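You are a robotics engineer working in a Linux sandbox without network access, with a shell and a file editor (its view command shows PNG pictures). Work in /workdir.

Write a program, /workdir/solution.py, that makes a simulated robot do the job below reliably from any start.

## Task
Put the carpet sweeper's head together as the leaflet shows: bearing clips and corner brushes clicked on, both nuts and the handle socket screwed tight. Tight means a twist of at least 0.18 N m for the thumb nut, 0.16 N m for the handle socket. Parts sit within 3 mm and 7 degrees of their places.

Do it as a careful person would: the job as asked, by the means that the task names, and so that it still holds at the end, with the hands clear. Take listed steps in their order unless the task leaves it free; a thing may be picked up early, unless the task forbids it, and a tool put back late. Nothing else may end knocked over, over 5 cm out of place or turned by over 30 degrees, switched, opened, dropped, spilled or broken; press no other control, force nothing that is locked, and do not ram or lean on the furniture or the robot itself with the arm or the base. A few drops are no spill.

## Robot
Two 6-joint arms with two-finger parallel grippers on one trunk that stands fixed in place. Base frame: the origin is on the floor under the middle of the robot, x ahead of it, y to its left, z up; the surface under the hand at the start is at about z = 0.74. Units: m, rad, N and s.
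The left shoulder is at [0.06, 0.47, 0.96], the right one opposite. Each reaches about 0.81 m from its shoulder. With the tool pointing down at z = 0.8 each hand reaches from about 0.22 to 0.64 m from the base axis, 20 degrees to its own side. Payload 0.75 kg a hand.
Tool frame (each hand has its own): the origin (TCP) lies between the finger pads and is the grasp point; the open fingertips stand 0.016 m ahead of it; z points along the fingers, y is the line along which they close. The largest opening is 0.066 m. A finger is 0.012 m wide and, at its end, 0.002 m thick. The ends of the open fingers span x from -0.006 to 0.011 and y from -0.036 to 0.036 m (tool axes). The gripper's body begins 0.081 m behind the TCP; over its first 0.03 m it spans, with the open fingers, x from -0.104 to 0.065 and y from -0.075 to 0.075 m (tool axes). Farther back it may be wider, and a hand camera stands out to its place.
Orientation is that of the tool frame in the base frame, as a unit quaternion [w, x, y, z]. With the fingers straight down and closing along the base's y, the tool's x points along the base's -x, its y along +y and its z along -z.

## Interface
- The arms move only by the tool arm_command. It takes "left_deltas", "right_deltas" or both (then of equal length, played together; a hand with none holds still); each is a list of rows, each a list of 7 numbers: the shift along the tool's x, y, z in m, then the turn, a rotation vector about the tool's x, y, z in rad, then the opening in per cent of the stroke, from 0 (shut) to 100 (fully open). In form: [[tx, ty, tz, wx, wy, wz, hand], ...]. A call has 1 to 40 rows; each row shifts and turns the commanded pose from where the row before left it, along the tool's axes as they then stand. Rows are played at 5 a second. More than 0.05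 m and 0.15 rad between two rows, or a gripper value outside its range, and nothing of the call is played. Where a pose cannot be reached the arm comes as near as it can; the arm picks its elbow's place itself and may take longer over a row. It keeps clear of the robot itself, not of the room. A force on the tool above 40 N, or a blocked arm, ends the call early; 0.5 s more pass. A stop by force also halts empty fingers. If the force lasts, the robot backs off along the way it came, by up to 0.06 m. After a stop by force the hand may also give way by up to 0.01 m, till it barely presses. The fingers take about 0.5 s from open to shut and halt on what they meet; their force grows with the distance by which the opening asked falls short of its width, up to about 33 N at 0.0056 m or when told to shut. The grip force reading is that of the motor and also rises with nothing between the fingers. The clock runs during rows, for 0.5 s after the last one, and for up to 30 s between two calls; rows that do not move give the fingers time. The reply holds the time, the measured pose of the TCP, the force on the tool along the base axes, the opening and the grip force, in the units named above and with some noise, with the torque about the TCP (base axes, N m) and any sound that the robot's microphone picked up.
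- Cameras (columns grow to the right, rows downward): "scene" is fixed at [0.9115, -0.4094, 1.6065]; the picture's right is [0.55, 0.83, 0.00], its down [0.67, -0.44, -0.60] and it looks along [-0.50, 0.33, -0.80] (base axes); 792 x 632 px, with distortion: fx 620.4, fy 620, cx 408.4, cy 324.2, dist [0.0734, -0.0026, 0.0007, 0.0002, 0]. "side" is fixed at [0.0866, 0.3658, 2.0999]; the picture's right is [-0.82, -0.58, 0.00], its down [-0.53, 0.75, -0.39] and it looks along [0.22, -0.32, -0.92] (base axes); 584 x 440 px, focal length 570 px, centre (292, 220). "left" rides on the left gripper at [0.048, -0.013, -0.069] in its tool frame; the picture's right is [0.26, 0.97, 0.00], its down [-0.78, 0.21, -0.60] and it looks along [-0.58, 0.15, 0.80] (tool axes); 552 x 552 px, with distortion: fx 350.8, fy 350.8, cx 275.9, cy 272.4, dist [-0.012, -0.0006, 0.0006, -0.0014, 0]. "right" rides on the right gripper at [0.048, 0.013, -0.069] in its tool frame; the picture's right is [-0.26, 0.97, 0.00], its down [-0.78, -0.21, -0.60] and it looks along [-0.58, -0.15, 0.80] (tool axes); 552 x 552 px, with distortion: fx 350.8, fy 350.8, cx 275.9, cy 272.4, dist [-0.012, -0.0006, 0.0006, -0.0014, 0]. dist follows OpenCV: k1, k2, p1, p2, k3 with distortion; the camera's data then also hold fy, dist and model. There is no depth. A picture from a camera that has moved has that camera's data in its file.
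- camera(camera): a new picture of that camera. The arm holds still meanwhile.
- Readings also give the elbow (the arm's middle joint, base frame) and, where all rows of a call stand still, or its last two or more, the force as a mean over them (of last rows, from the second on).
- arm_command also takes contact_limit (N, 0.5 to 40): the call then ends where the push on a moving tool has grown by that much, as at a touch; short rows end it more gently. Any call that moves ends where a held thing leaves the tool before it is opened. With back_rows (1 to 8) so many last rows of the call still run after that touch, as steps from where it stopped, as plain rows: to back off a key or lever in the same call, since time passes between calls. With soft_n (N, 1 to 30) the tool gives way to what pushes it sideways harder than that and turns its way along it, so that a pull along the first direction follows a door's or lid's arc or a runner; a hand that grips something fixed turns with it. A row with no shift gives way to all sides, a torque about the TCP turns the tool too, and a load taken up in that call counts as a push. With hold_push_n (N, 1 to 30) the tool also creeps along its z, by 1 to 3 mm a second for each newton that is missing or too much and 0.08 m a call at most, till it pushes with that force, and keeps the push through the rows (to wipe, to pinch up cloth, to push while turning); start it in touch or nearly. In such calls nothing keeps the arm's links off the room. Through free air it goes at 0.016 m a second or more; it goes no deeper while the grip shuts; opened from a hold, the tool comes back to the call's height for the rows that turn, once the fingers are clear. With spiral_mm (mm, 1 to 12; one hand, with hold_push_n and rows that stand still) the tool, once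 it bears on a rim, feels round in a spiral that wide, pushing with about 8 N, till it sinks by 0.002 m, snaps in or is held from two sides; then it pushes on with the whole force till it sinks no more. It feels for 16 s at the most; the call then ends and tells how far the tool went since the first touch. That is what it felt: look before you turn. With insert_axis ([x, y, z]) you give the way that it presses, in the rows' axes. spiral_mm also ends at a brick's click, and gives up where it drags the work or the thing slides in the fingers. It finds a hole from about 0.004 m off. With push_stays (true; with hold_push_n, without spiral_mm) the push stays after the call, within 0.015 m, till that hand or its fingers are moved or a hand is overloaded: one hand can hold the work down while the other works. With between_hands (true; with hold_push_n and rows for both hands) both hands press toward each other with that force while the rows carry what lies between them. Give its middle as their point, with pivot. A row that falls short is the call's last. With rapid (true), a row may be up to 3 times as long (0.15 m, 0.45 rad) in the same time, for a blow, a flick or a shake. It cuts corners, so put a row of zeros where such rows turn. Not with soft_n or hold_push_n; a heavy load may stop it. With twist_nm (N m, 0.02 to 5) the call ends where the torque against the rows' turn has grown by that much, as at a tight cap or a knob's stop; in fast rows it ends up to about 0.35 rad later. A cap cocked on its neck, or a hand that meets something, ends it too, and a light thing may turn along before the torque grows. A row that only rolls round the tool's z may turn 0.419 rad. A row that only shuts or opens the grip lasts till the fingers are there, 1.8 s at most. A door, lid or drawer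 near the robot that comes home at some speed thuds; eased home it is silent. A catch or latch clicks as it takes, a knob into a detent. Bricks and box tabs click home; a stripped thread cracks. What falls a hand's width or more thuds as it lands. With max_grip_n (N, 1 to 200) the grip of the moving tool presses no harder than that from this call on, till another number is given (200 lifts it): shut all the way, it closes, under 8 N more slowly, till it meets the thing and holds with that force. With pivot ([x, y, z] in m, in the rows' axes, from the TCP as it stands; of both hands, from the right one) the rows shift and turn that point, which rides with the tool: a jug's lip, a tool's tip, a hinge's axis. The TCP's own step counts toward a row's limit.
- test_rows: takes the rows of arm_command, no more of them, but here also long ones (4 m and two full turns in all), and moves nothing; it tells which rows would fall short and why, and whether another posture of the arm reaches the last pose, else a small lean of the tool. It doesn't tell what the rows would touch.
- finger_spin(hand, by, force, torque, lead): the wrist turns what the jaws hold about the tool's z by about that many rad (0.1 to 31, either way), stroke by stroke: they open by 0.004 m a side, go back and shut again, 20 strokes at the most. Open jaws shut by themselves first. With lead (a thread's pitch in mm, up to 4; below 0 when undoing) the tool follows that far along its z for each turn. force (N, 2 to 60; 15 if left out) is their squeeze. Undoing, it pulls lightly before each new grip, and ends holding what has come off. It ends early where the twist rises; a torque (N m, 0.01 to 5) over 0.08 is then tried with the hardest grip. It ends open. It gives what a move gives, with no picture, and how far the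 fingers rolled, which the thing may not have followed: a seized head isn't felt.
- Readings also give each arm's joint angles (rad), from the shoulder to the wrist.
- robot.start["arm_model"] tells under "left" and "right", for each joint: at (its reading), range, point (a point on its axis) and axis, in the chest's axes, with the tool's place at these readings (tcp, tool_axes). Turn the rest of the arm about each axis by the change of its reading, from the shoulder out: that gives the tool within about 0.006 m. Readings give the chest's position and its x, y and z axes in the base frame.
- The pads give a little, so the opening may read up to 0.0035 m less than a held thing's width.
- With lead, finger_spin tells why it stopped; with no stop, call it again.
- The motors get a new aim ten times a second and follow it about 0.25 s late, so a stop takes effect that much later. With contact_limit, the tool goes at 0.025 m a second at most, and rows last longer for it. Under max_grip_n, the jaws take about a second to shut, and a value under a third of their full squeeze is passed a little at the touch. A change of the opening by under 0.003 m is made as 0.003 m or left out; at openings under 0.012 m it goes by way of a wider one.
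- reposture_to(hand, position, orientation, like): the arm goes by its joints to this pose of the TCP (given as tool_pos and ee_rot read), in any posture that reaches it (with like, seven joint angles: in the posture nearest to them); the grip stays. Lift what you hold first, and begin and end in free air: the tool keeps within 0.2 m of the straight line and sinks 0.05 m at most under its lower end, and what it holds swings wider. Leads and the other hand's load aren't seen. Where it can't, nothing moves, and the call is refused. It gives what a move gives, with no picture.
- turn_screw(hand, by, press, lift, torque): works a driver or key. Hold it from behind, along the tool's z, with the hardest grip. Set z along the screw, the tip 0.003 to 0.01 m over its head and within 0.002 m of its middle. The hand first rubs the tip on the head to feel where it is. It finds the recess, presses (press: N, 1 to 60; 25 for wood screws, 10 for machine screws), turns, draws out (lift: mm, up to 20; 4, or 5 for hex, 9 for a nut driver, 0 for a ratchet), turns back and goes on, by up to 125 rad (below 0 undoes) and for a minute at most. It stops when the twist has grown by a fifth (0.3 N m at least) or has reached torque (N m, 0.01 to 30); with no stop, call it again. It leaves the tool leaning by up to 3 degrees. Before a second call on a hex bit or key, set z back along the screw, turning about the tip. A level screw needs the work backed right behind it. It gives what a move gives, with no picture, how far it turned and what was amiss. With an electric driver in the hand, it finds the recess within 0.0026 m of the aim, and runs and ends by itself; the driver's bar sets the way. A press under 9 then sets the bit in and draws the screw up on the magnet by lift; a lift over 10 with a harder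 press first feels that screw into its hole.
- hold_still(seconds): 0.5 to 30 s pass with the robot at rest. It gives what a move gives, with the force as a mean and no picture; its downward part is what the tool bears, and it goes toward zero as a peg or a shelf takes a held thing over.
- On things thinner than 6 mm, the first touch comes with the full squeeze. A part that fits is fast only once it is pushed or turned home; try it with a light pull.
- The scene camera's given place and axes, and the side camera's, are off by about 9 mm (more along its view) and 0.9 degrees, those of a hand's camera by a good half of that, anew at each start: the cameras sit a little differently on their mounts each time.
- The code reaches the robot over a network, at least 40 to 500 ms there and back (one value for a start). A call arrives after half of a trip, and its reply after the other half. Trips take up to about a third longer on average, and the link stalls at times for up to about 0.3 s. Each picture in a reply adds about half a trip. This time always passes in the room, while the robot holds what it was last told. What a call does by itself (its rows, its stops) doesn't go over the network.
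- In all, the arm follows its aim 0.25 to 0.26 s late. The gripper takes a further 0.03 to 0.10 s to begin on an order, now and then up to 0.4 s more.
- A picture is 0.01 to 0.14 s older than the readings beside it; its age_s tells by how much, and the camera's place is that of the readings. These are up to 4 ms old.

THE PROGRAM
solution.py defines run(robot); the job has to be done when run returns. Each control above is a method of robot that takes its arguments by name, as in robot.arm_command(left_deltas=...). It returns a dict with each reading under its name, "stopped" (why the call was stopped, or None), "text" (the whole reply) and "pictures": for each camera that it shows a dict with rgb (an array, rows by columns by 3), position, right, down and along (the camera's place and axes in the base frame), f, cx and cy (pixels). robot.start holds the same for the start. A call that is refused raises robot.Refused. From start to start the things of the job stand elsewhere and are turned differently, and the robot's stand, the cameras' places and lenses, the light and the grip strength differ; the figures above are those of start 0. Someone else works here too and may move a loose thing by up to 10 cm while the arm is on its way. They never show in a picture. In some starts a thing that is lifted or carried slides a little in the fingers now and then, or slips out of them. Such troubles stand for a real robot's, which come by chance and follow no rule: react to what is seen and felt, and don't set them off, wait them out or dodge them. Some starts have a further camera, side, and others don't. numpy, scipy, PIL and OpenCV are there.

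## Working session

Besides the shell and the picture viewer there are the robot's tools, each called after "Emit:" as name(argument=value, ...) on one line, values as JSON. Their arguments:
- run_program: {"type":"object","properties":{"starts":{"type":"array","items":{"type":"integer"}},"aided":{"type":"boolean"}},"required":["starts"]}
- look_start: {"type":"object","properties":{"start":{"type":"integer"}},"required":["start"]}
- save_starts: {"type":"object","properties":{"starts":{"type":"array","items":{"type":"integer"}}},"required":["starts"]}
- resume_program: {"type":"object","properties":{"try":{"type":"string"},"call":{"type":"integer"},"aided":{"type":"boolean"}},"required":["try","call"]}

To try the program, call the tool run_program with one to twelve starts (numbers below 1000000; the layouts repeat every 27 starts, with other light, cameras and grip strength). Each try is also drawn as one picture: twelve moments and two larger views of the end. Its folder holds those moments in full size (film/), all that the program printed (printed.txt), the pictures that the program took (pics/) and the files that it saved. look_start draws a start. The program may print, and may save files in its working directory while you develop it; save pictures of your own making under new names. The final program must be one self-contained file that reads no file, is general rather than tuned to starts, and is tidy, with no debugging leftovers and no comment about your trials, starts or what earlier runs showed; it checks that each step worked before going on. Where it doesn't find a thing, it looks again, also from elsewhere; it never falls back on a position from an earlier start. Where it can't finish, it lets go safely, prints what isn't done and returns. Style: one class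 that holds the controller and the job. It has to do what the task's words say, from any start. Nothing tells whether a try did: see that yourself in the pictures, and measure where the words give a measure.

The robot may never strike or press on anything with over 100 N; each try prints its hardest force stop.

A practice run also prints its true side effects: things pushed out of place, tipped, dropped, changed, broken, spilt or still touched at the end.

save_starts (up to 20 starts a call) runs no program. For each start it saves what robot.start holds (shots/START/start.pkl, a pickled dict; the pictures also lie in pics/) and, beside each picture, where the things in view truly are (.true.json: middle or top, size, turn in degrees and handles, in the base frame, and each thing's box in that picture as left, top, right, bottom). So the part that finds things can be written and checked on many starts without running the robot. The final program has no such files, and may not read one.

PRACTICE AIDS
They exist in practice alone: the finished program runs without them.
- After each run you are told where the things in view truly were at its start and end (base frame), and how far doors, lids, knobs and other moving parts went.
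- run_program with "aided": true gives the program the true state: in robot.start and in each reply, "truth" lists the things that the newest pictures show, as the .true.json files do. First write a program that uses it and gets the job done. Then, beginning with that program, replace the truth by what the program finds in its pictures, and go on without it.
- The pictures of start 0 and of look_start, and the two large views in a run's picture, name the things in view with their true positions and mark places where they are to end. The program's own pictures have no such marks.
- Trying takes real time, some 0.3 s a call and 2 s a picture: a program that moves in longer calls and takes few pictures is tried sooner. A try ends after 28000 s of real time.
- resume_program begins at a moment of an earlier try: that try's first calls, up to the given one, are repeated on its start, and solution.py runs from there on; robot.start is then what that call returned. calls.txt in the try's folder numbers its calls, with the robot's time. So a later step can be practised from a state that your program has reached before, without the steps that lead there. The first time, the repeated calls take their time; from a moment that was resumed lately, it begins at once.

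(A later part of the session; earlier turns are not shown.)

```bash
cd /workdir; cat src/work.py
```

```text
from seek import *

PITCH = 0.001


class Job(Seek):
    def prepare(self):
        for hand in HANDS:
            self.anchor(hand)
        for hand in HANDS:
            view = self.picture(hand)
            self.find_lens(view, hand)
            self.find_board(view, hand)
        self.seek()
        self.home = self.base.T

    def aim_at(self, hand, target, tolerance, tries=3):
        """Moves and looks till the tool stands at a target that is known the better, the more is seen."""
        for _ in range(tries):
            self.shift(hand, target(), 0.012)
            self.see(hand)
            if math.dist(self.arm[hand].T[:2, 3], target()[:2, 3]) < tolerance and abs((self.arm[hand].T - target())[2, 3]) < 0.001:
                break

    def lose(self, part, why):
        self.belief.attach(part, None)
        part.known, self.missed_at = False, part.T[:3, 3]
        raise Trouble(f'the {part.kind} {why}')

    def pick(self, part, move):
        hand, planned, self.focus = move.hand, part.T, part
        obstacles = [body for body in self.fixed() if body is not part]
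        self.opening[hand] = self.gape(hand, part.T @ move.grip, move.width, obstacles)
        self.travel(hand, self.angles(hand, self.above(hand, part.T @ move.grip, 0.035)))
        self.see(hand)
        if (part.support or 1) < 0.35:
            self.lose(part, 'is not where it was')
        if part.T[:3, 2] @ planned[:3, 2] < 0:
            raise Trouble(f'the {part.kind} lies the other way round')
        self.aim_at(hand, lambda: raised(part.T @ move.grip, 0.012), 0.002, 1)
        self.aim_at(hand, lambda: part.T @ move.grip, 0.001, 2)
        if not -0.005 < self.grip(hand, 0, max_grip_n=200) - move.width < 0.003:
            self.lose(part, 'was missed')
        self.origin = move._replace(goal=part.T, seat=None)
        self.belief.attach(part, self.arm[hand])
        self.centre(part, move.grip)
        self.rise(hand, 0.025, 0.008)
        part.clicks = 0

    def centre(self, part, grip):
        """The part lies squarely between the fingers, as in this grip, but may have slid along them."""
        held = part.local @ grip
        held = pose(held[:3, 3] * [1, 0, 1], rot(np.cross(held[:3, 1], [0, 1, 0])) @ held[:3, :3])
        part.local = held @ inv(grip)
        doubt = spread([0.0015, 0.0002, 0.0015], [0.008, 0.05, 0.012])
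        self.belief.reset(part, carried(part.local) @ doubt @ carried(part.local).T)

    def release(self, part, move, parent=None):
        hand = move.hand
        obstacles = [body for body in self.fixed() if body is not part]
        self.belief.attach(part, parent)
        self.belief.loosen(part, spread([0.001, 0.001, 0.0005], 0.015, part.T))
        self.grip(hand, self.gape(hand, self.arm[hand].T, move.width, obstacles, 0.005) or move.width + 0.004)
        self.rise(hand, 0.03, 0.006)
        self.see(hand)

    def put(self, part, move):
        hand = move.hand

        def target(height):
            return raised(move.goal, height) @ inv(part.local)

        self.travel(hand, self.angles(hand, self.above(hand, target(0.025))))
        self.see(hand)
        self.aim_at(hand, lambda: target(0.005), 0.003, 1)
        self.shift(hand, target(-0.0005), 0.003, learn=0)
        self.release(part, move)

    def over(self, part, seat, height):
        """The pose of the tool at which the part that it holds stands so high over a seat of the frame."""
        return raised(self.frame.T @ seat, height) @ inv(part.local)

    def offsets(self, part, seat):
        """How far each corner of a part stands from its place on a seat, along the frame's axes."""
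        return apply(inv(self.frame.T) @ part.T - seat, part.shape.corners)

    def height(self, part, seat):
        return self.offsets(part, seat)[:, 2].max()

    def feel(self, hand, part, seat, start, radius):
        """Lets the part down a little from a height while it circles about its line, so that it finds its way in."""
        share = np.linspace(0, 1, 30)
        spiral = radius * np.minimum(share / 0.4, (1 - share) / 0.1).clip(0, 1) * np.exp(8j * np.pi * share)
        path = [pose([p.real, p.imag, 0]) @ self.over(part, seat, start - 0.0025 * s) for p, s in zip(spiral, share)]
        self.go({hand: [self.angles(hand, T) for T in path]}, learn=0, push=5 * share)

    def lower(self, hand, part, seat, end):
        """Lets the part down to a height over its seat, bit by bit; False if it stays caught on the way."""
        radii = [0.003, 0.002]
        while (height := self.offsets(part, seat)[:, 2].mean()) > end + 0.001:
            goal = max(height - 0.006, end - 0.001)
            self.shift(hand, self.over(part, seat, goal), 0.004, learn=0, push=2)
            if self.offsets(part, seat)[:, 2].mean() > (height + goal) / 2:
                self.see(hand)
                if self.height(part, seat) < end + 0.002:
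                    break
                if not radii:
                    return False
                self.feel(hand, part, seat, self.height(part, seat), radii.pop())
        return True

    def press(self, hand, T, force):
        """Pushes straight down at T with a force that grows and fades again; gives the force that was felt."""
        q = self.angles(hand, T)
        free = self.drive({hand: [q] * 7}, learn=0, push=force * np.minimum(np.arange(1, 8) / 5, 1))
        felt = self.reply[hand + '_force'][2] if free else np.inf
        self.drive({hand: [q] * 3}, learn=0, push=[0.6 * force * free, 0.3 * force * free, 2])
        return felt

    def click(self, poses, parts):
        """Presses harder and harder with each hand in turn, till each of the parts has clicked."""
        felt = dict.fromkeys(poses, 0)
        for force, hand in itertools.product((16, 24, 31, 37, 43, 49), poses):
            if sum(part.clicks for part in parts) < len(parts) and felt[hand] < 34:
                felt[hand] = self.press(hand, poses[hand], force)
        return sum(part.clicks for part in parts) >= len(parts)

    def approach(self, part, move):
        """Carries the part to just over its seat."""
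        self.travel(move.hand, self.angles(move.hand, self.above(move.hand, self.over(part, move.seat, KINDS[part.kind].entry + 0.012))))
        self.see(move.hand)

    def confirm(self, part, seat):
        heights = self.offsets(part, seat)[:, 2]
        if abs(heights.mean()) > 0.0025 or np.abs(heights).max() > 0.004:
            raise Trouble(f'the {part.kind} does not sit right')
        part.done = True

    def insert(self, part, move):
        hand, kind, seat = move.hand, KINDS[part.kind], move.seat
        self.approach(part, move)
        for attempt in range(4):
            self.aim_at(hand, lambda: self.over(part, seat, kind.entry + 0.003), 0.0008, 2)
            self.belief.loosen(self.frame, spread([3e-4, 3e-4, 5e-5], [3e-4, 3e-4, 0.002]))
            if part.kind in ('comb', 'yoke'):
                self.feel(hand, part, seat, kind.entry + 0.0005, 0.0014 + 0.0005 * attempt)
                self.see(hand)
                if self.height(part, seat) > kind.entry - 0.0012:
                    continue
            if self.lower(hand, part, seat, 0.002 if part.kind in ('clip', 'brush') else 0):
                break
        else:
            raise Trouble(f'the {part.kind} does not go in')
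        if part.kind == 'clip' and not self.click({hand: self.over(part, seat, 0)}, [part]):
            raise Trouble('the clip does not click')
        self.see(hand)
        self.release(part, move, self.frame)
        self.confirm(part, seat)

    def touch(self, hand, part):
        """Sets the shut fingers down on top of a part, and gives the tool's pose there."""
        turns = [(rz(yaw) @ ry(np.pi + lean), [0.0086, 0, 0.016] if lean < 0.1 else [-0.0014, 0, 0.015])
                 for yaw in np.radians(range(0, 360, 15)) for lean in np.radians(range(-45, 46, 15))]
        poses = np.array([pose(part.shape.high * UP, R) @ pose(np.negative(tip)) for R, tip in turns])
        costs = self.strain(hand, pose(part.T[:3, 3]) @ poses, self.base.T)
        obstacles = [body for body in self.around(hand) if body is not part]
        for i in np.argsort(costs):
            if costs[i] < np.inf and self.clearance(hand, pose(part.T[:3, 3]) @ poses[i], 0, obstacles, 0.008) >= 0.008:
                self.focus, self.opening[hand] = part, 0
                self.travel(hand, self.angles(hand, self.above(hand, pose(part.T[:3, 3]) @ poses[i], 0.03)))
                self.see(hand)
                self.aim_at(hand, lambda: pose(part.T[:3, 3] + 0.005 * UP) @ poses[i], 0.0012, 2)
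                self.shift(hand, pose(part.T[:3, 3]) @ poses[i], 0.003, learn=0, push=3)
                return pose(part.T[:3, 3]) @ poses[i]
        raise Trouble(f'the {hand} hand does not get at the {part.kind}')

    def fasten(self):
        """Clicks the corner brushes on. While one hand presses, the other keeps the frame from tipping."""
        brushes, tops = sorted((part for part in self.parts if part.kind == 'brush'), key=lambda part: part.T[1, 3]), {}
        for hand, part in zip(HANDS, brushes):
            tops[hand] = self.touch(hand, part)
            self.tied = True
        fast = self.click(tops, brushes)
        for hand in HANDS:
            self.rise(hand, 0.03, 0.008)
            self.see(hand)
        self.tied = False
        if not fast:
            raise Trouble('the brushes do not click')

    def stroke(self, hand, part):
        """Turns what the fingers hold clockwise, as far as the wrist goes; False if it resists."""
        centre = pose(part.T[:3, 3])
        path = [raised(centre @ pose(R=rz(-turn)) @ inv(centre) @ self.arm[hand].T, -PITCH * turn / (2 * np.pi))
                for turn in np.linspace(0, -2 * WOUND, 41)[1:]]
        return self.drive({hand: [self.angles(hand, T) for T in path]}, learn=0, push=3, twist_nm=0.14)

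    def regrip(self, part, move):
        """Lets go of a part on its thread, winds the wrist back and comes to it again."""
        self.grip(move.hand, move.width + 0.012)
        self.roll(move.hand, WOUND)
        self.belief.loosen(part, spread([3e-4, 3e-4, 0.0015], 0.005, part.T))
        self.see(move.hand)
        self.aim_at(move.hand, lambda: pose(part.T[:3, 3], (self.frame.T @ move.seat)[:3, :3]) @ move.grip, 0.001, 2)

    def screw(self, part, move):
        hand, kind = move.hand, KINDS[part.kind]
        seat = move.seat @ pose(R=rz(self.angles(hand, self.over(part, move.seat, 0))[5] - WOUND))
        move = move._replace(seat=seat)
        self.approach(part, move)
        for attempt in range(4):
            self.aim_at(hand, lambda: self.over(part, seat, kind.entry + 0.003), 0.0008, 2)
            self.feel(hand, part, seat, kind.entry + 0.0005, 0.001 + 0.0006 * attempt)
            self.see(hand)
            if self.height(part, seat) < kind.entry - 0.0015:
                break
        else:
            raise Trouble(f'the {part.kind} does not find its stud')
        self.belief.attach(part, self.frame)
        for _ in range(16):
            free = self.stroke(hand, part)
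            self.regrip(part, move)
            if not free or self.height(part, seat) < -0.001:
                break
            self.grip(hand, 0, max_grip_n=12)
        for _ in range(3):
            reply = self.take(self.robot.finger_spin(hand=hand, by=6, force=15, torque=0.27, lead=1000 * PITCH))
            self.opening[hand] = reply[hand + '_width']
            self.anchor(hand)
            self.regrip(part, move)
            if reply['stopped']:
                break
        self.rise(hand, 0.03, 0.006)
        self.see(hand)
        self.confirm(part, seat)

    def handles(self, hand, goal):
        """The best pose and opening in which the hand can hold a cradle, both now and with the base at goal."""
        if hand == 'right':
            holds = [(T[:3, 3] * [1, 1, 0] + [0, 0, 0.012], 0, 0.031) for T in KINDS['wheel'].cradles]
        else:
            holds = [(T[:3, 3] * [1, 1, 0] + [0, side * 0.063, 0.004], np.pi / 2, 0.024) for T in KINDS['comb'].cradles for side in BOTH]
        options = [(pose(point, rz(yaw + flip) @ ry(np.pi)) @ pose([-0.0036, 0, -0.016]), width) for point, yaw, width in holds for flip in (0, np.pi)]
        poses = np.array([T for T, _ in options])
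        costs = self.strain(hand, poses, self.base.T) + self.strain(hand, poses, goal) + np.abs(np.abs(poses[:, 1, 3]) - 0.26)
        for i in np.argsort(costs):
            opening = costs[i] < np.inf and self.gape(hand, *options[i], self.fixed(), 0.005)
            if opening:
                return options[i][0], opening
        raise Trouble(f'the {hand} hand finds no hold on the board')

    def drag(self, goal):
        """Slides the board with both hands, till the base stands at goal as seen from it."""
        holds = {hand: self.handles(hand, goal) for hand in HANDS}
        for hand, (T, opening) in holds.items():
            self.opening[hand] = opening
            self.travel(hand, self.angles(hand, self.above(hand, T, 0.04)))
            self.see(hand)
            self.aim_at(hand, lambda: raised(T, 0.02), 0.002, 1)
            self.aim_at(hand, lambda: T, 0.0015, 1)
            self.grip(hand, 0, max_grip_n=200)
            self.tied = True
        first, table = {hand: self.measured(hand) for hand in HANDS}, inv(self.base.T) @ self.room.T
        start, end = inv(self.base.T), inv(goal)
        done = np.eye(4)
        for _ in range(3):
            rest = end @ inv(done @ start)
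            far = math.dist((done @ start)[:3, 3], end[:3, 3])
            if far < 0.003:
                break
            ends = {hand: rest @ fk(hand, self.goal[hand]) for hand in HANDS}
            paths = {hand: [ik(hand, between(fk(hand, self.goal[hand]), ends[hand], share)) for share in eased(int(far / 0.008) + 4)] for hand in HANDS}
            if not self.drive(paths, learn=0):
                break
            done = planar([first[hand][:3, 3] for hand in HANDS], [self.measured(hand)[:3, 3] for hand in HANDS])
        done = planar([first[hand][:3, 3] for hand in HANDS], [self.measured(hand)[:3, 3] for hand in HANDS])
        self.base.local = inv(done @ start)
        self.belief.loosen(self.base, carried(self.base.T) @ spread([0.003, 0.003, 0.001], [0.002, 0.002, 0.008]) @ carried(self.base.T).T)
        for hand in HANDS:
            self.anchor(hand)
        for hand, (T, opening) in holds.items():
            self.grip(hand, opening)
        for hand in HANDS:
            self.rise(hand, 0.05, 0.008)
            self.see(hand)
        self.room.local = level(self.base.T @ table)
        self.tied = False

    def workplace(self):
        """The pose of the base, as seen from the board, at which the right arm reaches all seats from above."""
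        board = inv(self.home)
        y = max(board[1, 3] - 0.175, -0.2)
        x = SHOULDER['right'][0] - 0.08 + math.sqrt(0.565 ** 2 - (y - SHOULDER['right'][1]) ** 2)
        return inv(pose([x, y, 0], rz(min(0, 4 * (x - 0.472)))) @ inv(level(board)) @ board)

    def tidy(self):
        """Moves the parts onto the mat that the board would shove, leave behind or carry out of reach."""
        later = self.workplace()
        for part in sorted(self.standing_parts(), key=lambda part: -part.shape.radius):
            corners = apply(part.T, part.shape.corners)
            over = np.max(np.abs(corners[:, :2] - self.board.shape.middle[:2]) - [0.18, 0.44])
            place = apply(inv(later), part.T[:3, 3])
            cramped = place[0] < 0.275 or apply(inv(self.room.T) @ self.base.T, place)[1] < -0.585
            if over > min(0.3 * part.shape.radius, 0.02) or corners[:, 2].min() < -0.002 or cramped and part.kind != 'comb':
                move = self.plan(part, KINDS[part.kind].seats[0], later)
                self.pick(part, move)
                self.put(part, move)

    def install(self, name, seat):
        for _ in range(5):
            part = min((part for part in self.parts if part.kind == name and not part.done), key=lambda part: math.dist(part.T[:3, 3], seat[:3, 3]))
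            move = self.plan(part, seat)
            self.pick(part, move)
            if move.seat is not None:
                return (self.screw if name in ('nut', 'socket') else self.insert)(part, move)
            self.put(part, move)

    def recover(self):
        """Puts back what a hand holds, takes the hands clear and finds the parts that have gone astray."""
        self.tied = False
        for hand in HANDS:
            part = self.load(hand)
            if part and self.reply[hand + '_width'] < self.origin.width - 0.005:
                with contextlib.suppress(Trouble):
                    self.lose(part, 'has slipped out')
            elif part:
                self.rise(hand)
                self.put(part, self.origin)
            if self.clearance(hand, self.arm[hand].T, self.width(hand), self.fixed(), 0.008) < 0.008 or self.opening[hand] == 0:
                self.grip(hand, min(OPEN, max(self.opening[hand], self.reply[hand + '_width'] + 0.008)))
                self.rise(hand, 0.03)
        self.seek(self.missed_at)

    def persist(self, action, *details):
        """Does a step; after a trouble it puts things in order and tries anew."""
        for attempt in range(6):
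            try:
                if attempt:
                    self.recover()
                return action(*details)
            except Trouble as trouble:
                print(f'Setback: {trouble}.')
        raise Trouble('too many setbacks')

    def steps(self):
        self.missed_at = None
        yield self.prepare,
        yield self.tidy,
        yield lambda: self.drag(self.workplace()),
        for name, kind in KINDS.items():
            for seat in kind.seats:
                yield self.install, name, seat
            if name == 'brush':
                yield self.fasten,
        yield lambda: self.drag(self.home),
```

```bash
cd /workdir; cat src/kin.py; cat src/tracer.py; cat tools/go.sh tools/tr.sh; tail -3 runs/026_start0/calls.txt | cut -c1-400
```

```text
import math
import numpy as np
import cv2

def rot(v):
    """Rotation matrix of a rotation vector."""
    return cv2.Rodrigues(np.asarray(v, float).reshape(3))[0]

def rotvec(R):
    """Rotation vector of a rotation matrix."""
    v = np.array([R[2, 1] - R[1, 2], R[0, 2] - R[2, 0], R[1, 0] - R[0, 1]]) / 2
    s, c = np.linalg.norm(v), (np.trace(R) - 1) / 2
    if s < 1e-4 and c < 0:
        return cv2.Rodrigues(np.ascontiguousarray(R, float))[0].ravel()
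    return v * (math.atan2(s, c) / s) if s > 1e-12 else v

def rx(a):
    c, s = math.cos(a), math.sin(a)
    return np.array([[1, 0, 0], [0, c, -s], [0, s, c]])

def ry(a):
    c, s = math.cos(a), math.sin(a)
    return np.array([[c, 0, s], [0, 1, 0], [-s, 0, c]])

def rz(a):
    c, s = math.cos(a), math.sin(a)
    return np.array([[c, -s, 0], [s, c, 0], [0, 0, 1]])

def pose(p=(0, 0, 0), R=None):
    T = np.eye(4)
    T[:3, 3] = p
    if R is not None:
        T[:3, :3] = R
    return T

def inv(T):
    return pose(-T[:3, :3].T @ T[:3, 3], T[:3, :3].T)

def apply(T, P):
    return np.asarray(P, float) @ T[:3, :3].T + T[:3, 3]

def unit(v):
    v = np.asarray(v, float)
    return v / (np.linalg.norm(v, axis=-1, keepdims=True) + 1e-12)

def quat_matrix(q):
    w, x, y, z = unit(q)
    return np.array([[1 - 2 * (y * y + z * z), 2 * (x * y - w * z), 2 * (x * z + w * y)],
                     [2 * (x * y + w * z), 1 - 2 * (x * x + z * z), 2 * (y * z - w * x)],
                     [2 * (x * z - w * y), 2 * (y * z + w * x), 1 - 2 * (x * x + y * y)]])

def wrap(a):
    return (a + np.pi) % (2 * np.pi) - np.pi

def step_of(d):
    return pose(d[:3], rot(d[3:]))

def gap(A, B):
    """The step that leads from pose A to pose B, in A's axes."""
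    D = inv(A) @ B
    return np.concatenate([D[:3, 3], rotvec(D[:3, :3])])

def carried(T):
    """Turns a small step of a frame into that of a pose T which rides on it."""
    A = np.kron(np.eye(2), T[:3, :3].T)
    A[:3, 3:] = T[:3, :3].T @ np.cross(np.eye(3), T[:3, 3]).T
    return A

def spread(shift, turn, T=np.eye(4)):
    """Covariance of a step from T by so many m and rad, along and about the outer axes."""
    root = np.kron(np.eye(2), T[:3, :3].T) * np.concatenate([np.ones(3) * shift, np.ones(3) * turn])
    return root @ root.T

def level(T):
    """The pose without its height and its tilts."""
    return pose([*T[:2, 3], 0], rz(math.atan2(T[1, 0], T[0, 0])))

def planar(before, after):
    """The level motion that takes two points most nearly to two others."""
    a, b = np.diff(before, axis=0)[0], np.diff(after, axis=0)[0]
    R = rz(math.atan2(b[1], b[0]) - math.atan2(a[1], a[0]))
    return pose((np.mean(after, axis=0) - R @ np.mean(before, axis=0)) * [1, 1, 0], R)

UPPER, FORE, HAND = math.hypot(0.3, 0.06), 0.3, 0.2
CRANK = math.atan2(0.06, 0.3)
SHOULDER = {'left': np.array([0.06, 0.47, 0.96]), 'right': np.array([0.06, -0.47, 0.96])}
LOW = np.array([-3.05, -1.81, CRANK, -3.05, -1.83, -3.05])
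HIGH = np.array([3.05, 1.22, 3.1, 3.05, 2.19, 3.05])
FLANGE = ry(np.pi / 2)

def chain(hand, q):
    """Tool pose, and the points and axes of the six joints."""
    s = SHOULDER[hand]
    R0 = rz(q[0])
    elbow = s + R0 @ ry(q[1]) @ np.array([0.06, 0, 0.3])
    R2 = R0 @ ry(q[1] + q[2] - np.pi / 2)
    wrist = elbow + R2[:, 0] * FORE
    R3 = R2 @ rx(q[3])
    R4 = R3 @ ry(q[4])
    T = pose(wrist + R4[:, 0] * HAND, R4 @ rx(q[5]) @ FLANGE)
    return T, np.array([s, s, elbow, wrist, wrist, wrist]), np.array([R0[:, 2], R0[:, 1], R0[:, 1], R2[:, 0], R3[:, 1], R4[:, 0]])

def fk(hand, q):
    return chain(hand, q)[0]

def jacobian(hand, q):
    T, P, A = chain(hand, q)
    return np.vstack([np.cross(A, T[:3, 3] - P).T, A.T])

def loads(hand, q):
    """Torque of the arm's own weight about each joint, in N m."""
    T, P, A = chain(hand, q)
    hand_at = P[3] + 0.45 * (T[:3, 3] - P[3]) - 0.015 * T[:3, 0]
    weights = ((P[1] + P[2]) / 2, 7.85, 2), ((P[2] + P[3]) / 2, 7.36, 3), (hand_at, 7.85, 6)
    return sum(w * (np.arange(6) < n) * ((p[0] - P[:, 0]) * A[:, 1] - (p[1] - P[:, 1]) * A[:, 0]) for p, w, n in weights)

def stretch(hand, T):
    return np.linalg.norm(T[..., :3, 3] - HAND * T[..., :3, 2] - SHOULDER[hand], axis=-1)

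def ik(hand, T):
    """Joint angles for tool poses, with the elbow up; NaN where they are out of reach."""
    w, d = T[..., :3, 3] - HAND * T[..., :3, 2] - SHOULDER[hand], stretch(hand, T)
    d = np.where((d > 0.12) & (d < UPPER + FORE), d, np.nan)
    bend = np.arccos((d * d - UPPER ** 2 - FORE ** 2) / (2 * UPPER * FORE))
    rise = np.arcsin(w[..., 2] / d) + np.arctan2(FORE * np.sin(bend), UPPER + FORE * np.cos(bend))
    turn, dip = np.arctan2(w[..., 1], w[..., 0]), bend - rise
    ahead = np.stack([np.cos(turn) * np.cos(dip), np.sin(turn) * np.cos(dip), -np.sin(dip)], -1)
    left = np.stack([-np.sin(turn), np.cos(turn), 0 * turn], -1)
    M = np.stack([ahead, left, np.cross(ahead, left)], -2) @ T[..., :3, :3]
    return np.stack([turn, np.pi / 2 - CRANK - rise, bend + CRANK, np.arctan2(M[..., 1, 2], -M[..., 2, 2]),
                     np.arccos(np.clip(M[..., 0, 2], -1, 1)), np.arctan2(M[..., 0, 1], -M[..., 0, 0])], -1)

def reaches(hand, T, margin=0.0):
    """Whether the arm gets to tool poses, well within its joints' ranges and short of being stretched."""
    q, room = ik(hand, T), 0.06 + margin * np.array([5, 2, 2, 15, 5, 15])
    return np.all((q > LOW + room) & (q < HIGH - room), axis=-1) & (q[..., 4] > 0.2 + 10 * margin) & (stretch(hand, T) < 0.594 - margin)
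"""Development only: traces the job, saves snapshots and checkpoints."""
import pickle, os, time, traceback, io, functools
from work import *
np.set_printoptions(precision=1,suppress=True,linewidth=200)
NAMES={id(s):k for k,s in SHAPES.items()}
class P(pickle.Pickler):
    def persistent_id(s,o):
        if isinstance(o,Shape): return ('s',NAMES[id(o)])
        if isinstance(o,Link): return ('r',0)
class U(pickle.Unpickler):
    def find_class(s,m,n):
        return super().find_class(m,n)
    def persistent_load(s,p): return SHAPES[p[1]] if p[0]=='s' else None
def dump(o,f): P(open(f,'wb')).dump(o)
def load(f): return U(open(f,'rb')).load()
G=dict(n=0,t=0,depth=0,out=None,snap=True,truth={},job=None)
def say(*a):
    if G['out']: print(f"{G['n']:4d} {G['t']:5.0f} "+' '*G['depth'],*a,file=G['out'],flush=True)
STD=('stops so far','time','left_','right_','chest','left joints','right joints')
class Link:
    def __init__(s,robot): s.robot=robot; s.start=robot.start; s.Refused=robot.Refused
    def __getattr__(s,name):
        def call(**kw):
            if time.time()>G.get('end',1e99): raise TimeoutError('real time')
            r=getattr(s.robot,name)(**kw); G['n']+=1; G['t']=r.get('time',G['t'])
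            G['truth']=r.pop('truth',None) or G['truth']
            if name=='camera': G['pic']=r
            else:
                r.pop('pictures',None)
                if G['job'] and name=='arm_command' and not r['stopped']: pickle.dump([(h,G['job'].aim[h].copy(),{k[len(h)+1:]:v for k,v in r.items() if k.startswith(h)}) for h in HANDS if h+'_deltas' in kw],open('mech.pkl','ab'))
                ex=[l for l in r['text'].split('\n') if not l.startswith(STD)]
                if ex: say('!!',name,' | '.join(ex)[:420])
                if name=='finger_spin': say('spin',{k:kw[k] for k in kw if k!='hand'},*[np.array(r[kw['hand']+k]).round(n).tolist() for k,n in (('_tool_pos',4),('_force',0),('_moment',2),('_width',4),('_joint angles',2))],r['stopped'])
            return r
        return call
def mm(T): return (T[:3,3]*1e3).round(1)
def deg(R): return np.degrees(rotvec(R[:3,:3])).round(1)
def tilt(T): return round(math.degrees(math.acos(min(1,abs(T[2,2])))))
def seat_error(j,p):
    k=KINDS[p.kind]; M=inv(j.frame.T)@p.T
    S=min((S@t for S in k.seats for t in k.turns),key=lambda S:math.dist(S[:3,3],M[:3,3])*50+np.linalg.norm(gap(S,M)[3:]))
    return f'{(M[:3,3]-S[:3,3])*1e3} {deg(M[:3,:3]@S[:3,:3].T)}'
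def brief(a):
    if isinstance(a,Part): return a.kind if not a.known else f'{a.kind}@{mm(a.T).round()}t{tilt(a.T)}'
    if isinstance(a,Move): return f'{a.hand[0]}>{mm(a.goal).round()}'+('SEAT' if a.seat is not None else '')
    if isinstance(a,np.ndarray): return str(mm(a).round() if a.shape==(4,4) else (a*1e3).round())
    if isinstance(a,float): return f'{a:.4f}'
    return '' if callable(a) or isinstance(a,(View,Body)) else str(a)
def traced(name,before=True,after=None):
    f=getattr(Job,name)
    def g(s,*a,**k):
        if before: say(name,*map(brief,a))
        G['depth']+=before; t=time.process_time()
        try: r=f(s,*a,**k)
        except Trouble as e:
            if not getattr(e,'told',0):
                say('TROUBLE',e); e.told=1; G['setbacks']=G.get('setbacks',99)-1
                if G['setbacks']<0: raise RuntimeError('too many')
            raise
        finally: G['depth']-=before
        if after: after(s,r,time.process_time()-t,*a)
        return r
    setattr(Job,name,g)
def seen(s,v,t,hand):
    p=s.load(hand) or getattr(s,'focus',None); txt=''
    if p is not None and p.known:
        txt=f'{p.kind} s{p.support or 0:.2f} '
        near=min(math.dist(S[:2,3],p.T[:2,3]) for S in KINDS[p.kind].seats)<.012
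        txt+='err '+seat_error(s,p) if near else f'{mm(p.T)} t{tilt(p.T)}'
        if p.parent in s.arm.values(): txt+=f' in hand {mm(p.local)}'
    low=[f'{q.kind}:{q.support:.2f}' for q in s.parts if q.known and q.support is not None and q.support<.45 and q is not p]
    say('see',hand[0],f"b{G.get('board') or 0:.2f} f{G.get('frame') or 0:.2f}",txt,*low)
def aligned(s,r,t,view,body,*a): G[body.kind]=r
def moved(s,r,t,hand,T,*a):
    say('shift',hand[0],'miss',(s.arm[hand].T[:3,3]-T[:3,3])*1e3,'F',np.array(s.reply[hand+'_force']).round(),'w%.1f'%(s.reply[hand+'_width']*1e3),seat_error(s,p) if (p:=s.load(hand)) and min(math.dist(S[:2,3],p.T[:2,3]) for S in KINDS[p.kind].seats)<.012 else '')
def hook():
    for n in ('pick','put','insert','release','drag','tidy','install','seek','examine','adopt','screw','touch','fasten','feel'):
        if hasattr(Job,n): traced(n)
    traced('plan',False,lambda s,m,t,p,*a:(say('plan',brief(p),brief(m),'lean',tilt(p.T@m.grip),tilt(m.goal@m.grip),'goal tilt',tilt(m.goal),'cpu %.1f'%t)))
    traced('see',False,seen); traced('align',False,aligned); traced('shift',False,moved)
    traced('press',False,lambda s,f,t,h,T,F:say('pressed',h[0],F,'felt %.0f'%f)); traced('stroke',False,lambda s,f,t,h,p:say('stroke',f,s.reply[h+'_force'],s.reply[h+'_moment'],'q6 %.2f'%s.arm[h].q[5],'w',s.reply[h+'_width'],s.reply[h+'_gripper_force']))
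    traced('grip',False,lambda s,w,t,h,o:say('grip',h[0],'%.1f -> %.1f'%(o*1e3,w*1e3)))
    traced('choose',False,lambda s,c,t,*a:G.update(chosen=c))
    traced('stock',False,lambda s,c,t,v,pool,lost,*a:say('stock cpu %.1f'%t,*[f'{p.kind}{mm(b.T).round()}:{g:.2f}' for p,(g,b) in s.choose(pool,lost).items()]))
    pic=Job.picture
    def picture(s,hand):
        v=pic(s,hand)
        if G['snap'] and G['out']: dump((s,hand,G['pic'],G['truth']),f"snap/{G['n']}.pkl")
        return v
    Job.picture=picture
def session(robot,resume=None,until=99,extra=None,snap=True,skip=(),minutes=45,setbacks=4):
    G['end']=time.time()+60*minutes; G['setbacks']=setbacks
    hook(); G['out']=open('trace.txt','w'); G['snap']=snap; os.makedirs('snap',exist_ok=True); link=Link(robot); first=0
    if resume:
        X=int(os.getcwd().split('start')[-1].split('_')[0]); run,step=resume[X] if isinstance(resume,dict) else resume
        job,first,G['n']=load(f'/workdir/runs/{run:03d}_start{X}/snap/step{step}.pkl'); job.robot=link
    else: job=Job(link)
    G['job']=job
    for p in job.parts: p.clicks=getattr(p,'clicks',0)
    try:
        for i,(f,*a) in enumerate(job.steps()):
            if first<=i<until and i+1 not in skip:
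                job.persist(f,*a); dump((job,i+1,G['n']),f'snap/step{i+1}.pkl'); say('== step',i+1,'call',G['n'])
        if extra: extra(job)
    except BaseException:
        say(' | '.join(l.strip()[-70:] for l in traceback.format_exc().split('\n') if 'tracer' not in l and '^' not in l and 'f(s,*a' not in l)[-600:])
#!/bin/bash
# go.sh "args to session"
cat > /workdir/solution.py <<F
import sys; sys.path.insert(0,'/workdir/src')
from tracer import *
def run(robot): session(robot,$1)
F
#!/bin/bash
# tr.sh run_start [from-call] [to-call] : compact trace
r=$(printf "%03d" ${1%_*}); awk -v a=${2:-0} -v b=${3:-99999} '$1>=a && $1<=b' /workdir/runs/${r}_start${1#*_}/trace.txt | grep -v "the hardest at [0-9]* N$" | sed 's/  */ /g; s/\[ /[/g; s/\. / /g; s/\.\]/]/g; s/^ //' | cut -c1-${W:-190}
325 565.8 s arm_command
326 566.7 s arm_command
327 567.7 s arm_command
```

```bash
cd /workdir; cat src/models.py src/plan.py src/seek.py
```

```text
from shapes import *


def mirrored(solids, *axes):
    """The solids together with their mirror images along each of the axes."""
    for k in axes:
        solids = solids + [(corners * np.where(np.arange(3) == k, -1, 1), *rest) for corners, *rest in solids]
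    return solids


def frame_solids():
    inner, outer = (70, 73.1), (97, 100)

    def wall(x0, x1, y, bevel):
        side = (x0, 24), (x1, 24), (x0, 32.8), (x1, 32.8), (x0 + 2.1, 34.9), (x1 - bevel, 34.9)
        return solid([(x, v, z) for x, z in side for v in y], DARK)

    quarter = [wall(35.4, 72, inner, 0), wall(35.4, 72, outer, 0), wall(3.4, 28.6, inner, 2.1),
               box((22.1, 24.1), (64, 70), (11.5, 34.9), DARK), box((29, 31), (64, 70), (11.5, 34.9), DARK)]
    end = [box((72.1, 88), (-100, 100), (10, 34.9), DARK), box((22.5, 72.1), (-70, 70), (10, 11.6), DARK),
           box((88, 91.8), (-103.8, 103.8), (12, 23.9), DARK),
           cylinder(2, (34.9, 60.8), 6.9, DARK, (80, 0)), cylinder(2, (60.8, 95.8), 2.9, STEEL, (80, 0))]
    side = [box((-72.1, 72.1), inner, (10, 24), DARK), box((-72.1, 72.1), outer, (10, 24), DARK),
            wall(-28.6, 28.6, outer, 2.1), box((-88, 88), (100, 103.8), (12, 23.9), DARK),
            box((-86.9, -73.1), (100, 134), (10, 14.8), DARK), cylinder(2, (14.8, 26), 2.8, STEEL, (-80, 127))]
    return mirrored(quarter, 0, 1) + mirrored(end, 0) + mirrored(side, 1)


def board_solids():
    solids = [box((-240, 120), (-440, 440), (-0.4, 0), MAT), box((-240, 120), (-440, 440), (-8, -0.4), WOOD)]
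    solids += mirrored([box((93, 101), (-84, 84), (0, 15.8), WOOD)], 0)
    solids += mirrored([box((-65, 65), (105, 113), (0, 15.8), WOOD)], 1)
    for s in BOTH:
        solids += [box((-44, -16), (y + s * 11.5, y + s * 15.5), (0, 28), WOOD) for y in (-220, -278, -336, -394)]
        solids += [box((46, 74), (-310 + s * 69.5, -310 + s * 73.5), (0, 28), WOOD),
                   box((-165, -125), (-60 + s * 45, -60 + s * 55), (0, 9.8), WOOD)]
        solids += [box((x + t * 2, x + t * 12), (160 + s * 58, 160 + s * 68), (0, 18), WOOD)
                   for x in (-145, -205) for t in BOTH]
    return solids


def pan_solids():
    levels = (17, 66.4, -21), (19, 68.5, 9)
    side = solid([(x - t, s * y, z) for x, y, z in levels for t in (0, 2.5) for s in BOTH], BLUE)
    end = solid([(s * x, y - t, z) for x, y, z in levels for t in (0, 2.5) for s in BOTH], BLUE)
    middle = [box((-17, 17), (-66.4, 66.4), (-23, -21), BLUE), box((-15, 15), (-5.8, 5.8), (-21, 23), BLUE)]
    return middle + mirrored([side], 0) + mirrored([end], 1)


def clip_solids():
    leg = solid([(x, y, z) for x in (4.9, 11) for y, z in ((2, -6.7), (4.4, -6.7), (3.8, -14), (4.4, -14))], YELLOW)
    return [box((-11, 11), (-4.4, 4.4), (-6.7, 14), YELLOW)] + mirrored([leg], 0, 1)


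def wheel_solids():
    return [hull(cylinder(1, (-7, 7), 21, DARK), cylinder(1, (-5, 5), 23, DARK)), cylinder(1, (-7.3, 7.3), 16, CREAM),
            cylinder(1, (-11.1, 11.1), 5.3, CREAM), cylinder(1, (-14.5, 14.5), 2.9, STEEL)]


def finger_solids(side):
    tip = [(x, side * y, z) for x, z in ((8.6, 16), (-1.35, 15.1)) for y in (0, 1.5)]
    waist = [(x, side * y, z) for x, z in ((18.2, -34), (-19.6, -34.9)) for y in (5, 23.9)]
    root = [(x, side * y, z) for x, z in ((27, -47), (30, -55), (26, -64), (-30, -58), (-27, -66)) for y in (6, 27)]
    return [solid(tip + waist, DARK), solid(waist + root, DARK, False),
            box((-25, 24), (side * 3, side * 27), (-82, -60), DARK, False)]


SHAPES = {name: Shape(solids) for name, solids in {
    'board': board_solids(),
    'frame': frame_solids(),
    'roller': [cylinder(1, (-62.3, 62.3), 9, ANY, sharp=False), cylinder(1, (-80, 80), 2.9, STEEL),
               cylinder(1, (-61, 61), 19.8, ANY, sharp=False)] + mirrored([cylinder(1, (78.1, 92), 7.7, DARK)], 1),
    'clip': clip_solids(),
    'wheel': wheel_solids(),
    'pan': pan_solids(),
    'comb': [box((-3.5, 3.5), (-69, 69), (5, 20), GREY), box((-1.5, 1.5), (-57, 57), (-14, 5), ANY, False)]
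            + mirrored([box((-1.5, 1.5), (57, 69), (-20, 5), GREY)], 1),
    'brush': [hull(cylinder(2, (-5, 9.3), 9, CREAM), cylinder(2, (-5, 11), 7.8, CREAM)), cylinder(2, (-11, -5), 17, BRISTLE, sharp=False)],
    'hood': [box((-92.3, 92.3), (-104.3, 104.3), (-24.5, 12), RED), box((-92.6, 92.6), (-17, 17), (12, 24.5), RED)]
            + mirrored([cylinder(2, (24, 24.7), 4, ANY, (80, 0))], 0),
    'yoke': [box((-12, 12), (-92, 92), (-17, -9.3), STEEL), cylinder(2, (-9.3, 2.7), 10.9, STEEL),
             cylinder(2, (2.7, 17), 3.1, STEEL)] + mirrored([cylinder(2, (-10, -9.1), 3.8, ANY, (0, 80))], 1),
    'nut': [cylinder(2, (-3, 6.8), 13, BRASS), cylinder(2, (-7, -3), 8, BRASS), cylinder(2, (-7.1, 7), 2.9, ANY)],
    'socket': [cylinder(2, (-40, 40), 12.2, DARK), cylinder(2, (-40.2, 0), 4.3, ANY), cylinder(2, (0, 40.2), 8.7, ANY)],
    'palm': [box((-27, 27), (-75, 75), (-112, -81), DARK, False), box((36, 68), (-28, 28), (-100, -62), DARK, False),
             solid([(x, y, z) for x, z in ((-27, -112), (-90, -85), (-111, -125), (-70, -148), (-27, -135)) for y in (-25, 25)], DARK, False),
             box((-30, 30), (-33, 33), (-225, -112), DARK, False)],
    -1: finger_solids(-1),
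    1: finger_solids(1),
}.items()}
SHAPES['room'] = Shape([box((-266, 450), (-665, 665), (-40, -8), TABLE, False), box((-280, -266), (-665, 665), (-40, -8), WOOD, False),
                        solid([(x, y, z) for x, z in ((160, -8), (310, 270), (400, -8)) for y in (-250, 250)], ANY, False),
                        box((-40, 260), (515, 665), (-8, 50), ANY, False), box((-900, 450), (-700, -665), (-8, 900), ANY, False)], 0.03)
SHAPES['platform'] = Shape([box((-150, 185), (-650, 650), (765, 835), DARK, False)], 0.03)


def on_mat(P):
    """How far inside the mat's edge points lie, as seen from above."""
    board = SHAPES['board']
    return np.minimum(P - board.low, board.high - P)[..., :2].min(-1)


def grips(width, yaw, leans, depths, points=((0, 0, 0),), middle=3.6):
    """Ways to hold a part, each as the tool's pose in the part's axes, the width held and a cost.

    The fingers close along the part's y turned by yaw, lean about that line by up to so many degrees
    and reach one of the depths beyond one of the points, which lies at this middle along the tool's x.
    The first depth and point are the best.
    """
    turns = [rz(math.radians(yaw)) @ ry(math.radians(180 + lean)) for lean in range(-min(leans, 165), leans + 1, 15)]
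    return [(pose((point + R @ [-middle, 0, depth - 16]) / 1000, R), width / 1000, 0.12 * i + 0.1 * math.dist(point, points[0]) / 20)
            for R in turns for i, depth in enumerate(depths) for point in points]


class Kind:
    """What is known of a kind of part; lengths are given in mm and angles in degrees.

    colour: the one to look for. fold: in how many turns about its z it is the same.
    rests: how it may lie on a flat top, as its tilts about x and y and the turn about the vertical after which
    it looks the same; it may be put down in the first so many (stands) of these ways.
    seats and cradles: where such parts belong and where they wait. entry: how far above its seat it first meets the rest.
    lean: how far the hand may lean at the seat.
    """

    def __init__(self, colour, fold, rests, stands, seats, entry, lean, holds, cradles=()):
        self.colour, self.stands, self.entry, self.lean = colour, stands, entry / 1000, math.radians(lean)
        self.turns = np.array([pose(R=rz(2 * np.pi * i / fold)) for i in range(fold)])
        self.rests = [(rx(math.radians(x)) @ ry(math.radians(y)), period) for x, y, period in rests]
        self.seats, self.cradles = ([pose(np.array(p[:3]) / 1000, rz(math.radians(sum(p[3:])))) for p in ps] for ps in (seats, cradles))
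        self.grips, self.widths, self.costs = map(np.array, zip(*holds))


KINDS = {
    'roller': Kind(WOOD, 2, [(0, 0, 180)], 0, [(0, 0, 27.5)], 10.5, 30, grips(40, 90, 45, (5,)), [(60, -310, 25)]),
    'clip': Kind(YELLOW, 2, [(90, 0, 360), (0, 0, 180), (180, 0, 180), (0, 90, 360)], 2, [(0, 71.5, 41.6), (0, -71.5, 41.6)],
                 7.5, 45, grips(22, 90, 180, (6, 2.5, -0.5), [(0, 0, 5)])),
    'wheel': Kind(DARK, 2, [(0, 0, 180), (68, 0, 360)], 0, [(x, y, 27) for y in (85, -85) for x in (32, -32)], 13.5, 30,
                  grips(14.6, 0, 45, (-10.5,)), [(-30.5, y, 25) for y in (-220, -278, -336, -394)]),
    'pan': Kind(BLUE, 2, [(0, 0, 180), (0, 94, 360)], 1, [(51.5, 0, 34.6), (-51.5, 0, 34.6)], 23.5, 30,
                grips(11.6, 0, 60, (6,), [(0, 0, 14)])),
    'comb': Kind(GREY, 2, [(0, 0, 180), (0, 87, 360)], 0, [(26.5, 0, 37.8), (-26.5, 0, 37.8)], 17.2, 30,
                 grips(7, 90, 30, (4,), [(0, y, 15) for y in (0, 22, -22)]), [(-145, 160, 22.7), (-205, 160, 22.7)]),
    'brush': Kind(CREAM, 24, [(0, 0, 0), (180, 0, 0), (120, 0, 360)], 1, [(-80, 127, 25.8), (-80, -127, 25.8)],
                  11.5, 15, grips(18, 0, 45, (5, 2), [(0, 0, 4)])),
    'hood': Kind(RED, 2, [(0, 0, 180)], 1, [(0, 0, 51.5)], 35, 45, grips(34, 0, 45, (4, 1.5), [(0, 0, 18)])),
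    'yoke': Kind(STEEL, 2, [(0, 0, 180), (0, 108, 360)], 1, [(0, 0, 93, 90)], 19.8, 15,
                 grips(24, 90, 30, (3,), [(0, 0, -12.5)]), [(-145, -60, 27)]),
    'nut': Kind(BRASS, 24, [(0, 0, 0), (90, 0, 360), (180, 0, 0)], 1, [(80, 0, 90.7), (-80, 0, 90.7)], 12.1, 0,
                grips(26, 0, 60, (6, 3), [(0, 0, 2)], 0)),
    'socket': Kind(DARK, 24, [(90, 0, 360), (0, 0, 0), (180, 0, 0)], 2, [(0, 0, 135.7)], 14.3, 0,
                   grips(24.4, 0, 135, (8,), [(0, 0, z) for z in (15, 28, 0)], 0)),
}


class Part(Body):
    """A part of the sweeper. It is known while its place is, and done once it sits where it belongs."""

    def __init__(self, kind):
        super().__init__(kind, np.eye(4), shape=SHAPES[kind])
        self.known = self.done = False
        self.support, self.sense, self.clicks = None, 0.0, 0
from motion import *


class Plan(Motion):
    def free_places(self, part):
        """Poses in which the part can be put down, and their costs: the more room around it, the better."""
        kind, others = KINDS[part.kind], [body for body in (self.board, self.frame, *self.standing_parts()) if body is not part]
        if not kind.stands:
            free = [T for T in kind.cradles if not any(Body('', T, shape=part.shape).overlaps(other) for other in others[2:])]
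            return np.array(free).reshape(-1, 4, 4), np.zeros(len(free))
        cell, size, eye = 0.004, (120, 250), np.array([0, 0, 10.0])
        corner = self.board.shape.middle[:2] - np.multiply(size, cell / 2)
        grid = (np.indices(size).transpose(1, 2, 0) + 0.5) * cell + corner
        rays = np.insert(grid.reshape(-1, 2), 2, -eye[2], axis=1)
        depth = np.min([body.shape.cast(apply(inv(body.T), eye), rays @ body.T[:3, :3], -0.001)[0] for body in (*others, self.room, self.platform)], axis=0)
        inside = np.min([0.18, 0.44] - np.abs(grid - self.board.shape.middle[:2]), axis=-1)
        free = ((1 - depth.reshape(size)) * eye[2] < 0.003) & (inside > 0.015 - 0.3 * part.shape.radius)
        room = (cv2.distanceTransform(free.astype(np.uint8), cv2.DIST_L2, 5) - 0.5) * cell
        spots, shape = grid[::2, ::2][(np.minimum(room, inside - 0.013) > 0.012)[::2, ::2]], part.shape
        body = np.stack(np.meshgrid(*(np.linspace(a, b, int((b - a) / 0.012) + 2) for a, b in zip(shape.low, shape.high))), -1).reshape(-1, 3)
        places, gaps = [], []
        for rest, period in kind.rests[:kind.stands]:
            yaws = range(0, max(period, 1), 15)
            count = min(600, 600000 // (len(yaws) * len(kind.turns) * len(kind.grips)))
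            for yaw in yaws:
                T = shape.resting(rz(math.radians(yaw)) @ rest, np.zeros(3))
                cells = ((np.unique(apply(T, body)[:, :2].round(4), axis=0) + spots[:, None] - corner) // cell).astype(int)
                left = room[cells[..., 0].clip(0, size[0] - 1), cells[..., 1].clip(0, size[1] - 1)].min(1)
                for i in self.rng.permutation(np.flatnonzero(left > 0.006))[:count]:
                    places.append(pose([*spots[i], 0]) @ T)
                    gaps.append(left[i])
        return np.array(places).reshape(-1, 4, 4), 0.6 * np.maximum(1 - np.array(gaps) / 0.035, 0)

    def standing_parts(self):
        return [part for part in self.parts if part.known and part.parent not in self.arm.values()]

    def strain(self, hand, T, base):
        """A cost for each tool pose, while the base stands at this pose: upright, near and level is best."""
        cost = 1.5 * (1 + T[..., 2, 2]) + 2 * np.abs(T[..., 2, 1])
        T = inv(base) @ T
        palm = T[..., :3, 3] - 0.1 * T[..., :3, 2]
        good = (cost < 1.2) & (np.abs(T[..., 2, 1]) < 0.3) & (T[..., 0, 3] > 0.255) & ((palm[..., 0] > 0.255) | (palm[..., 2] > 0.93))
        good[good] = reaches(hand, T[good], 0.012)
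        return np.where(good, cost + 12 * np.maximum(stretch(hand, T) - 0.555, 0), np.inf)

    def table(self, part, places, base):
        """The cost of each grip of each hand on the part at each of the places, in each of its equal turns."""
        kind = KINDS[part.kind]
        held = kind.turns[:, None] @ kind.grips
        tips = np.array([[x, y, z, 1] for x, z in ((0.0086, 0.016), (-0.0014, 0.015), (0.068, -0.062), (-0.09, -0.085)) for y in (0,)]).T
        costs = np.empty((len(places), len(HANDS), *held.shape[:2]), np.float32)
        for first in range(0, len(places), 100):
            T = places[first:first + 100, None, None] @ held
            floor = (places[first:first + 100, 2, :3] @ part.shape.corners.T).min(1) + places[first:first + 100, 2, 3]
            clear = (T[..., 2, :] @ tips - [0, 0, 0.012, 0.012]).min(-1) > floor[:, None, None] + 0.0007
            for i, hand in enumerate(HANDS):
                costs[first:first + 100, i] = np.where(clear, self.strain(hand, T, base) + kind.costs / 2, np.inf)
        return costs

    def gape(self, hand, T, width, obstacles, most=0.008):
        """How far the fingers may open at T around a thing so wide; None if the hand has no room there."""
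        if self.clearance(hand, T, None, obstacles, 0.008) >= 0.008:
            for margin in (most, 0.005, 0.003):
                opening = min(width + 2 * min(margin, most), OPEN)
                if all(self.clearance(hand, raised(T, h), opening, obstacles, 0.002) > margin / 16 for h in (0, 0.012)):
                    return opening

    def plan(self, part, seat=None, later=None):
        """The first move of the cheapest way to bring a part to its seat, by putting it down and taking it anew.

        Gives the hand, the grip, its number and the pose to carry the part to, and whether that is the seat.
        With later, a pose of the base, the move ends on the mat and the rest is reckoned from there.
        """
        kind, obstacles = KINDS[part.kind], [body for body in self.fixed() if body is not part]
        places, fees = self.free_places(part)
        places, fees = np.vstack([[part.T, self.frame.T @ seat], places]), np.concatenate([[np.inf, 0], fees + 1])
        costs = self.table(part, places, self.base.T)
        upright = -(places[1] @ kind.grips)[:, 2, 2] > math.cos(kind.lean + 0.05)
        costs[1, ..., ~upright] = np.inf
        onward = costs if later is None else self.table(part, places, later)
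        onward[1, ..., ~upright] = np.inf
        least, least_onward, checked = costs.min(2), onward.min(2), set()

        def step(table, values, here):
            """For each hand and grip the best place to go to, and the cost from each of the places here on."""
            total = table + (values + fees)[:, None, None]
            return total.argmin(0), (table[here] + total.min(0)).reshape(len(table[here]), -1)

        def feasible(place, side, grip):
            turn = costs[place, side, :, grip].argmin()
            if (place, side, turn, grip) not in checked:
                if not self.gape(HANDS[side], places[place] @ kind.turns[turn] @ kind.grips[grip], kind.widths[grip], obstacles):
                    costs[place, side, turn, grip] = np.inf
                    least[place, side, grip] = costs[place, side, :, grip].min()
                    if later is None:
                        least_onward[place, side, grip] = least[place, side, grip]
                    return False
                checked.add((place, side, turn, grip))
            return True

        for _ in range(600):
            values, stages = np.where(np.arange(len(places)) == 1, 0, np.inf), []
            for _ in range(3):
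                stages.append(step(least_onward, values, slice(None)))
                values = np.minimum(values, stages[-1][1].min(1))
            if later is not None:
                values = np.where(np.arange(len(places)) == 1, np.inf, np.minimum(values, 20))
            moves, place = [], 0
            for goals, totals in [step(least, values, slice(1))] + stages[::-1] * (later is None):
                if place != 1 and np.isfinite(totals[place].min()):
                    side, grip = divmod(totals[place].argmin(), len(kind.grips))
                    moves.append((place, side, grip, goals[side, grip]))
                    place = goals[side, grip]
            if not moves:
                break
            if all(feasible(end, side, grip) for start, side, grip, goal in moves for end in (start, goal)):
                start, side, grip, goal = moves[0]
                first, second = (kind.turns[costs[end, side, :, grip].argmin()] for end in (start, goal))
                return Move(HANDS[side], first @ kind.grips[grip], kind.widths[grip], places[goal] @ second @ inv(first),
                            seat @ second @ inv(first) if goal == 1 else None)
        raise Trouble(f'no way to bring the {part.kind} to its seat')
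from plan import *


class Seek(Plan):
    def look_at(self, point, distance, along=-UP):
        """A view of the point by the hand that gets there best; None if neither does."""
        options = [self.viewpoint(hand, point, distance, unit(along)) for hand in HANDS if not self.load(hand)]
        for cost, hand, q in sorted(options, key=lambda option: option[0]):
            if cost < np.inf:
                self.opening[hand] = OPEN
                with contextlib.suppress(Trouble):
                    self.travel(hand, q)
                    return self.see(hand)

    def lost(self):
        return [part for part in self.parts if not part.known]

    def examine(self, kind, T):
        """Looks closely, from up to three sides, at where a part of this kind seems to be, and adopts what lies there."""
        radius, point, searches, pool = SHAPES[kind].radius, T[:3, 3], [], []
        kinds = sorted({part.kind for part in self.lost() if part.kind == kind or max(radius, part.shape.radius) < 0.035})
        side = np.array([0.8, 0.6 * np.sign(-point[1] - 0.05), 0])
        for enough in (1.3, 1.1, 0.85):
            view = self.look_at(point, 0.13 + 1.2 * radius, 0.45 * side - UP)
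            side = rz(2.2) @ side
            if view is None or not kinds:
                continue
            searches.append(Search(view, self.bodies()))
            pool += [(kind, T)] * (kind in kinds) + [(name, found[1]) for name in kinds for found in searches[-1].find(
                name, lambda P: np.linalg.norm((P - point)[..., :2], axis=-1) < radius + 0.025, 2, 3)]
            graded = []
            for name, pose_found in pool:
                fits = [search.grade(name, pose_found) for search in searches]
                graded.append((np.mean([fit[0] for fit in fits]), name, fits[-1][1]))
            chosen = self.choose(graded, self.lost())
            if not chosen and len(searches) > 1 or max((entry[0] for entry in graded), default=0) < 0.45:
                return
            for part, (grade, body) in list(chosen.items())[:1]:
                if grade > enough:
                    return self.adopt(part, body.T, view)

    def seek(self, near=None):
        """Looks over the table for the lost parts, from near a point on; then closer and from other sides."""
        for distance, anywhere, along in ((0.3, near is not None, [0.15, 0, -1]), (0.25, True, [0.3, 0.4, -1]), (0.2, True, [0, -0.4, -1])):
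            spots = np.mgrid[-0.27:0.3:0.03, -0.63:0.64:0.03, :1].reshape(3, -1).T
            spots = spots[self.within(spots, anywhere)]
            centre = np.array([-0.1, -0.25, 0]) if near is None else near * [1, 1, 0]
            while len(spots) and self.lost():
                first = spots[(np.linalg.norm(spots - centre, axis=1) - 3 * np.minimum(on_mat(spots) + 0.05, 0)).argmin()]
                middle = spots[np.linalg.norm(spots - first, axis=1) < distance / 2].mean(0)
                view = self.look_at(middle, distance, along)
                seen = (np.linalg.norm(spots - middle, axis=1) < 0.06) | np.all(spots == first, axis=1)
                if view:
                    rays, uv = spots + 0.01 * UP - view.T[:3, 3], view.project(spots)
                    hidden = view.cast([body for body in self.bodies() if body.parent in self.arm.values()], rays, -0.006)[0] < 1
                    seen |= ~hidden & np.all(np.abs(uv - view.c) < 0.43 * view.size, axis=1) & (np.linalg.norm(rays, axis=1) < 1.5 * distance)
                    self.take_stock(view, anywhere)
                spots = spots[~seen]

    def take_stock(self, view, anywhere):
        """Adopts the lost parts that the view shows in their cradles, and examines the others that it may show."""
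        pool, loose = [], []
        self.stock(view, pool, self.lost(), anywhere)
        for part, (grade, body) in self.choose(pool, self.lost()).items():
            if any(T is body.local for T in KINDS[part.kind].cradles):
                self.adopt(part, body.T, view, 0.0007)
            else:
                loose.append(body)
        for body in loose:
            if not any(body.overlaps(part) for part in self.parts if part.known):
                self.examine(body.kind, body.T)
```

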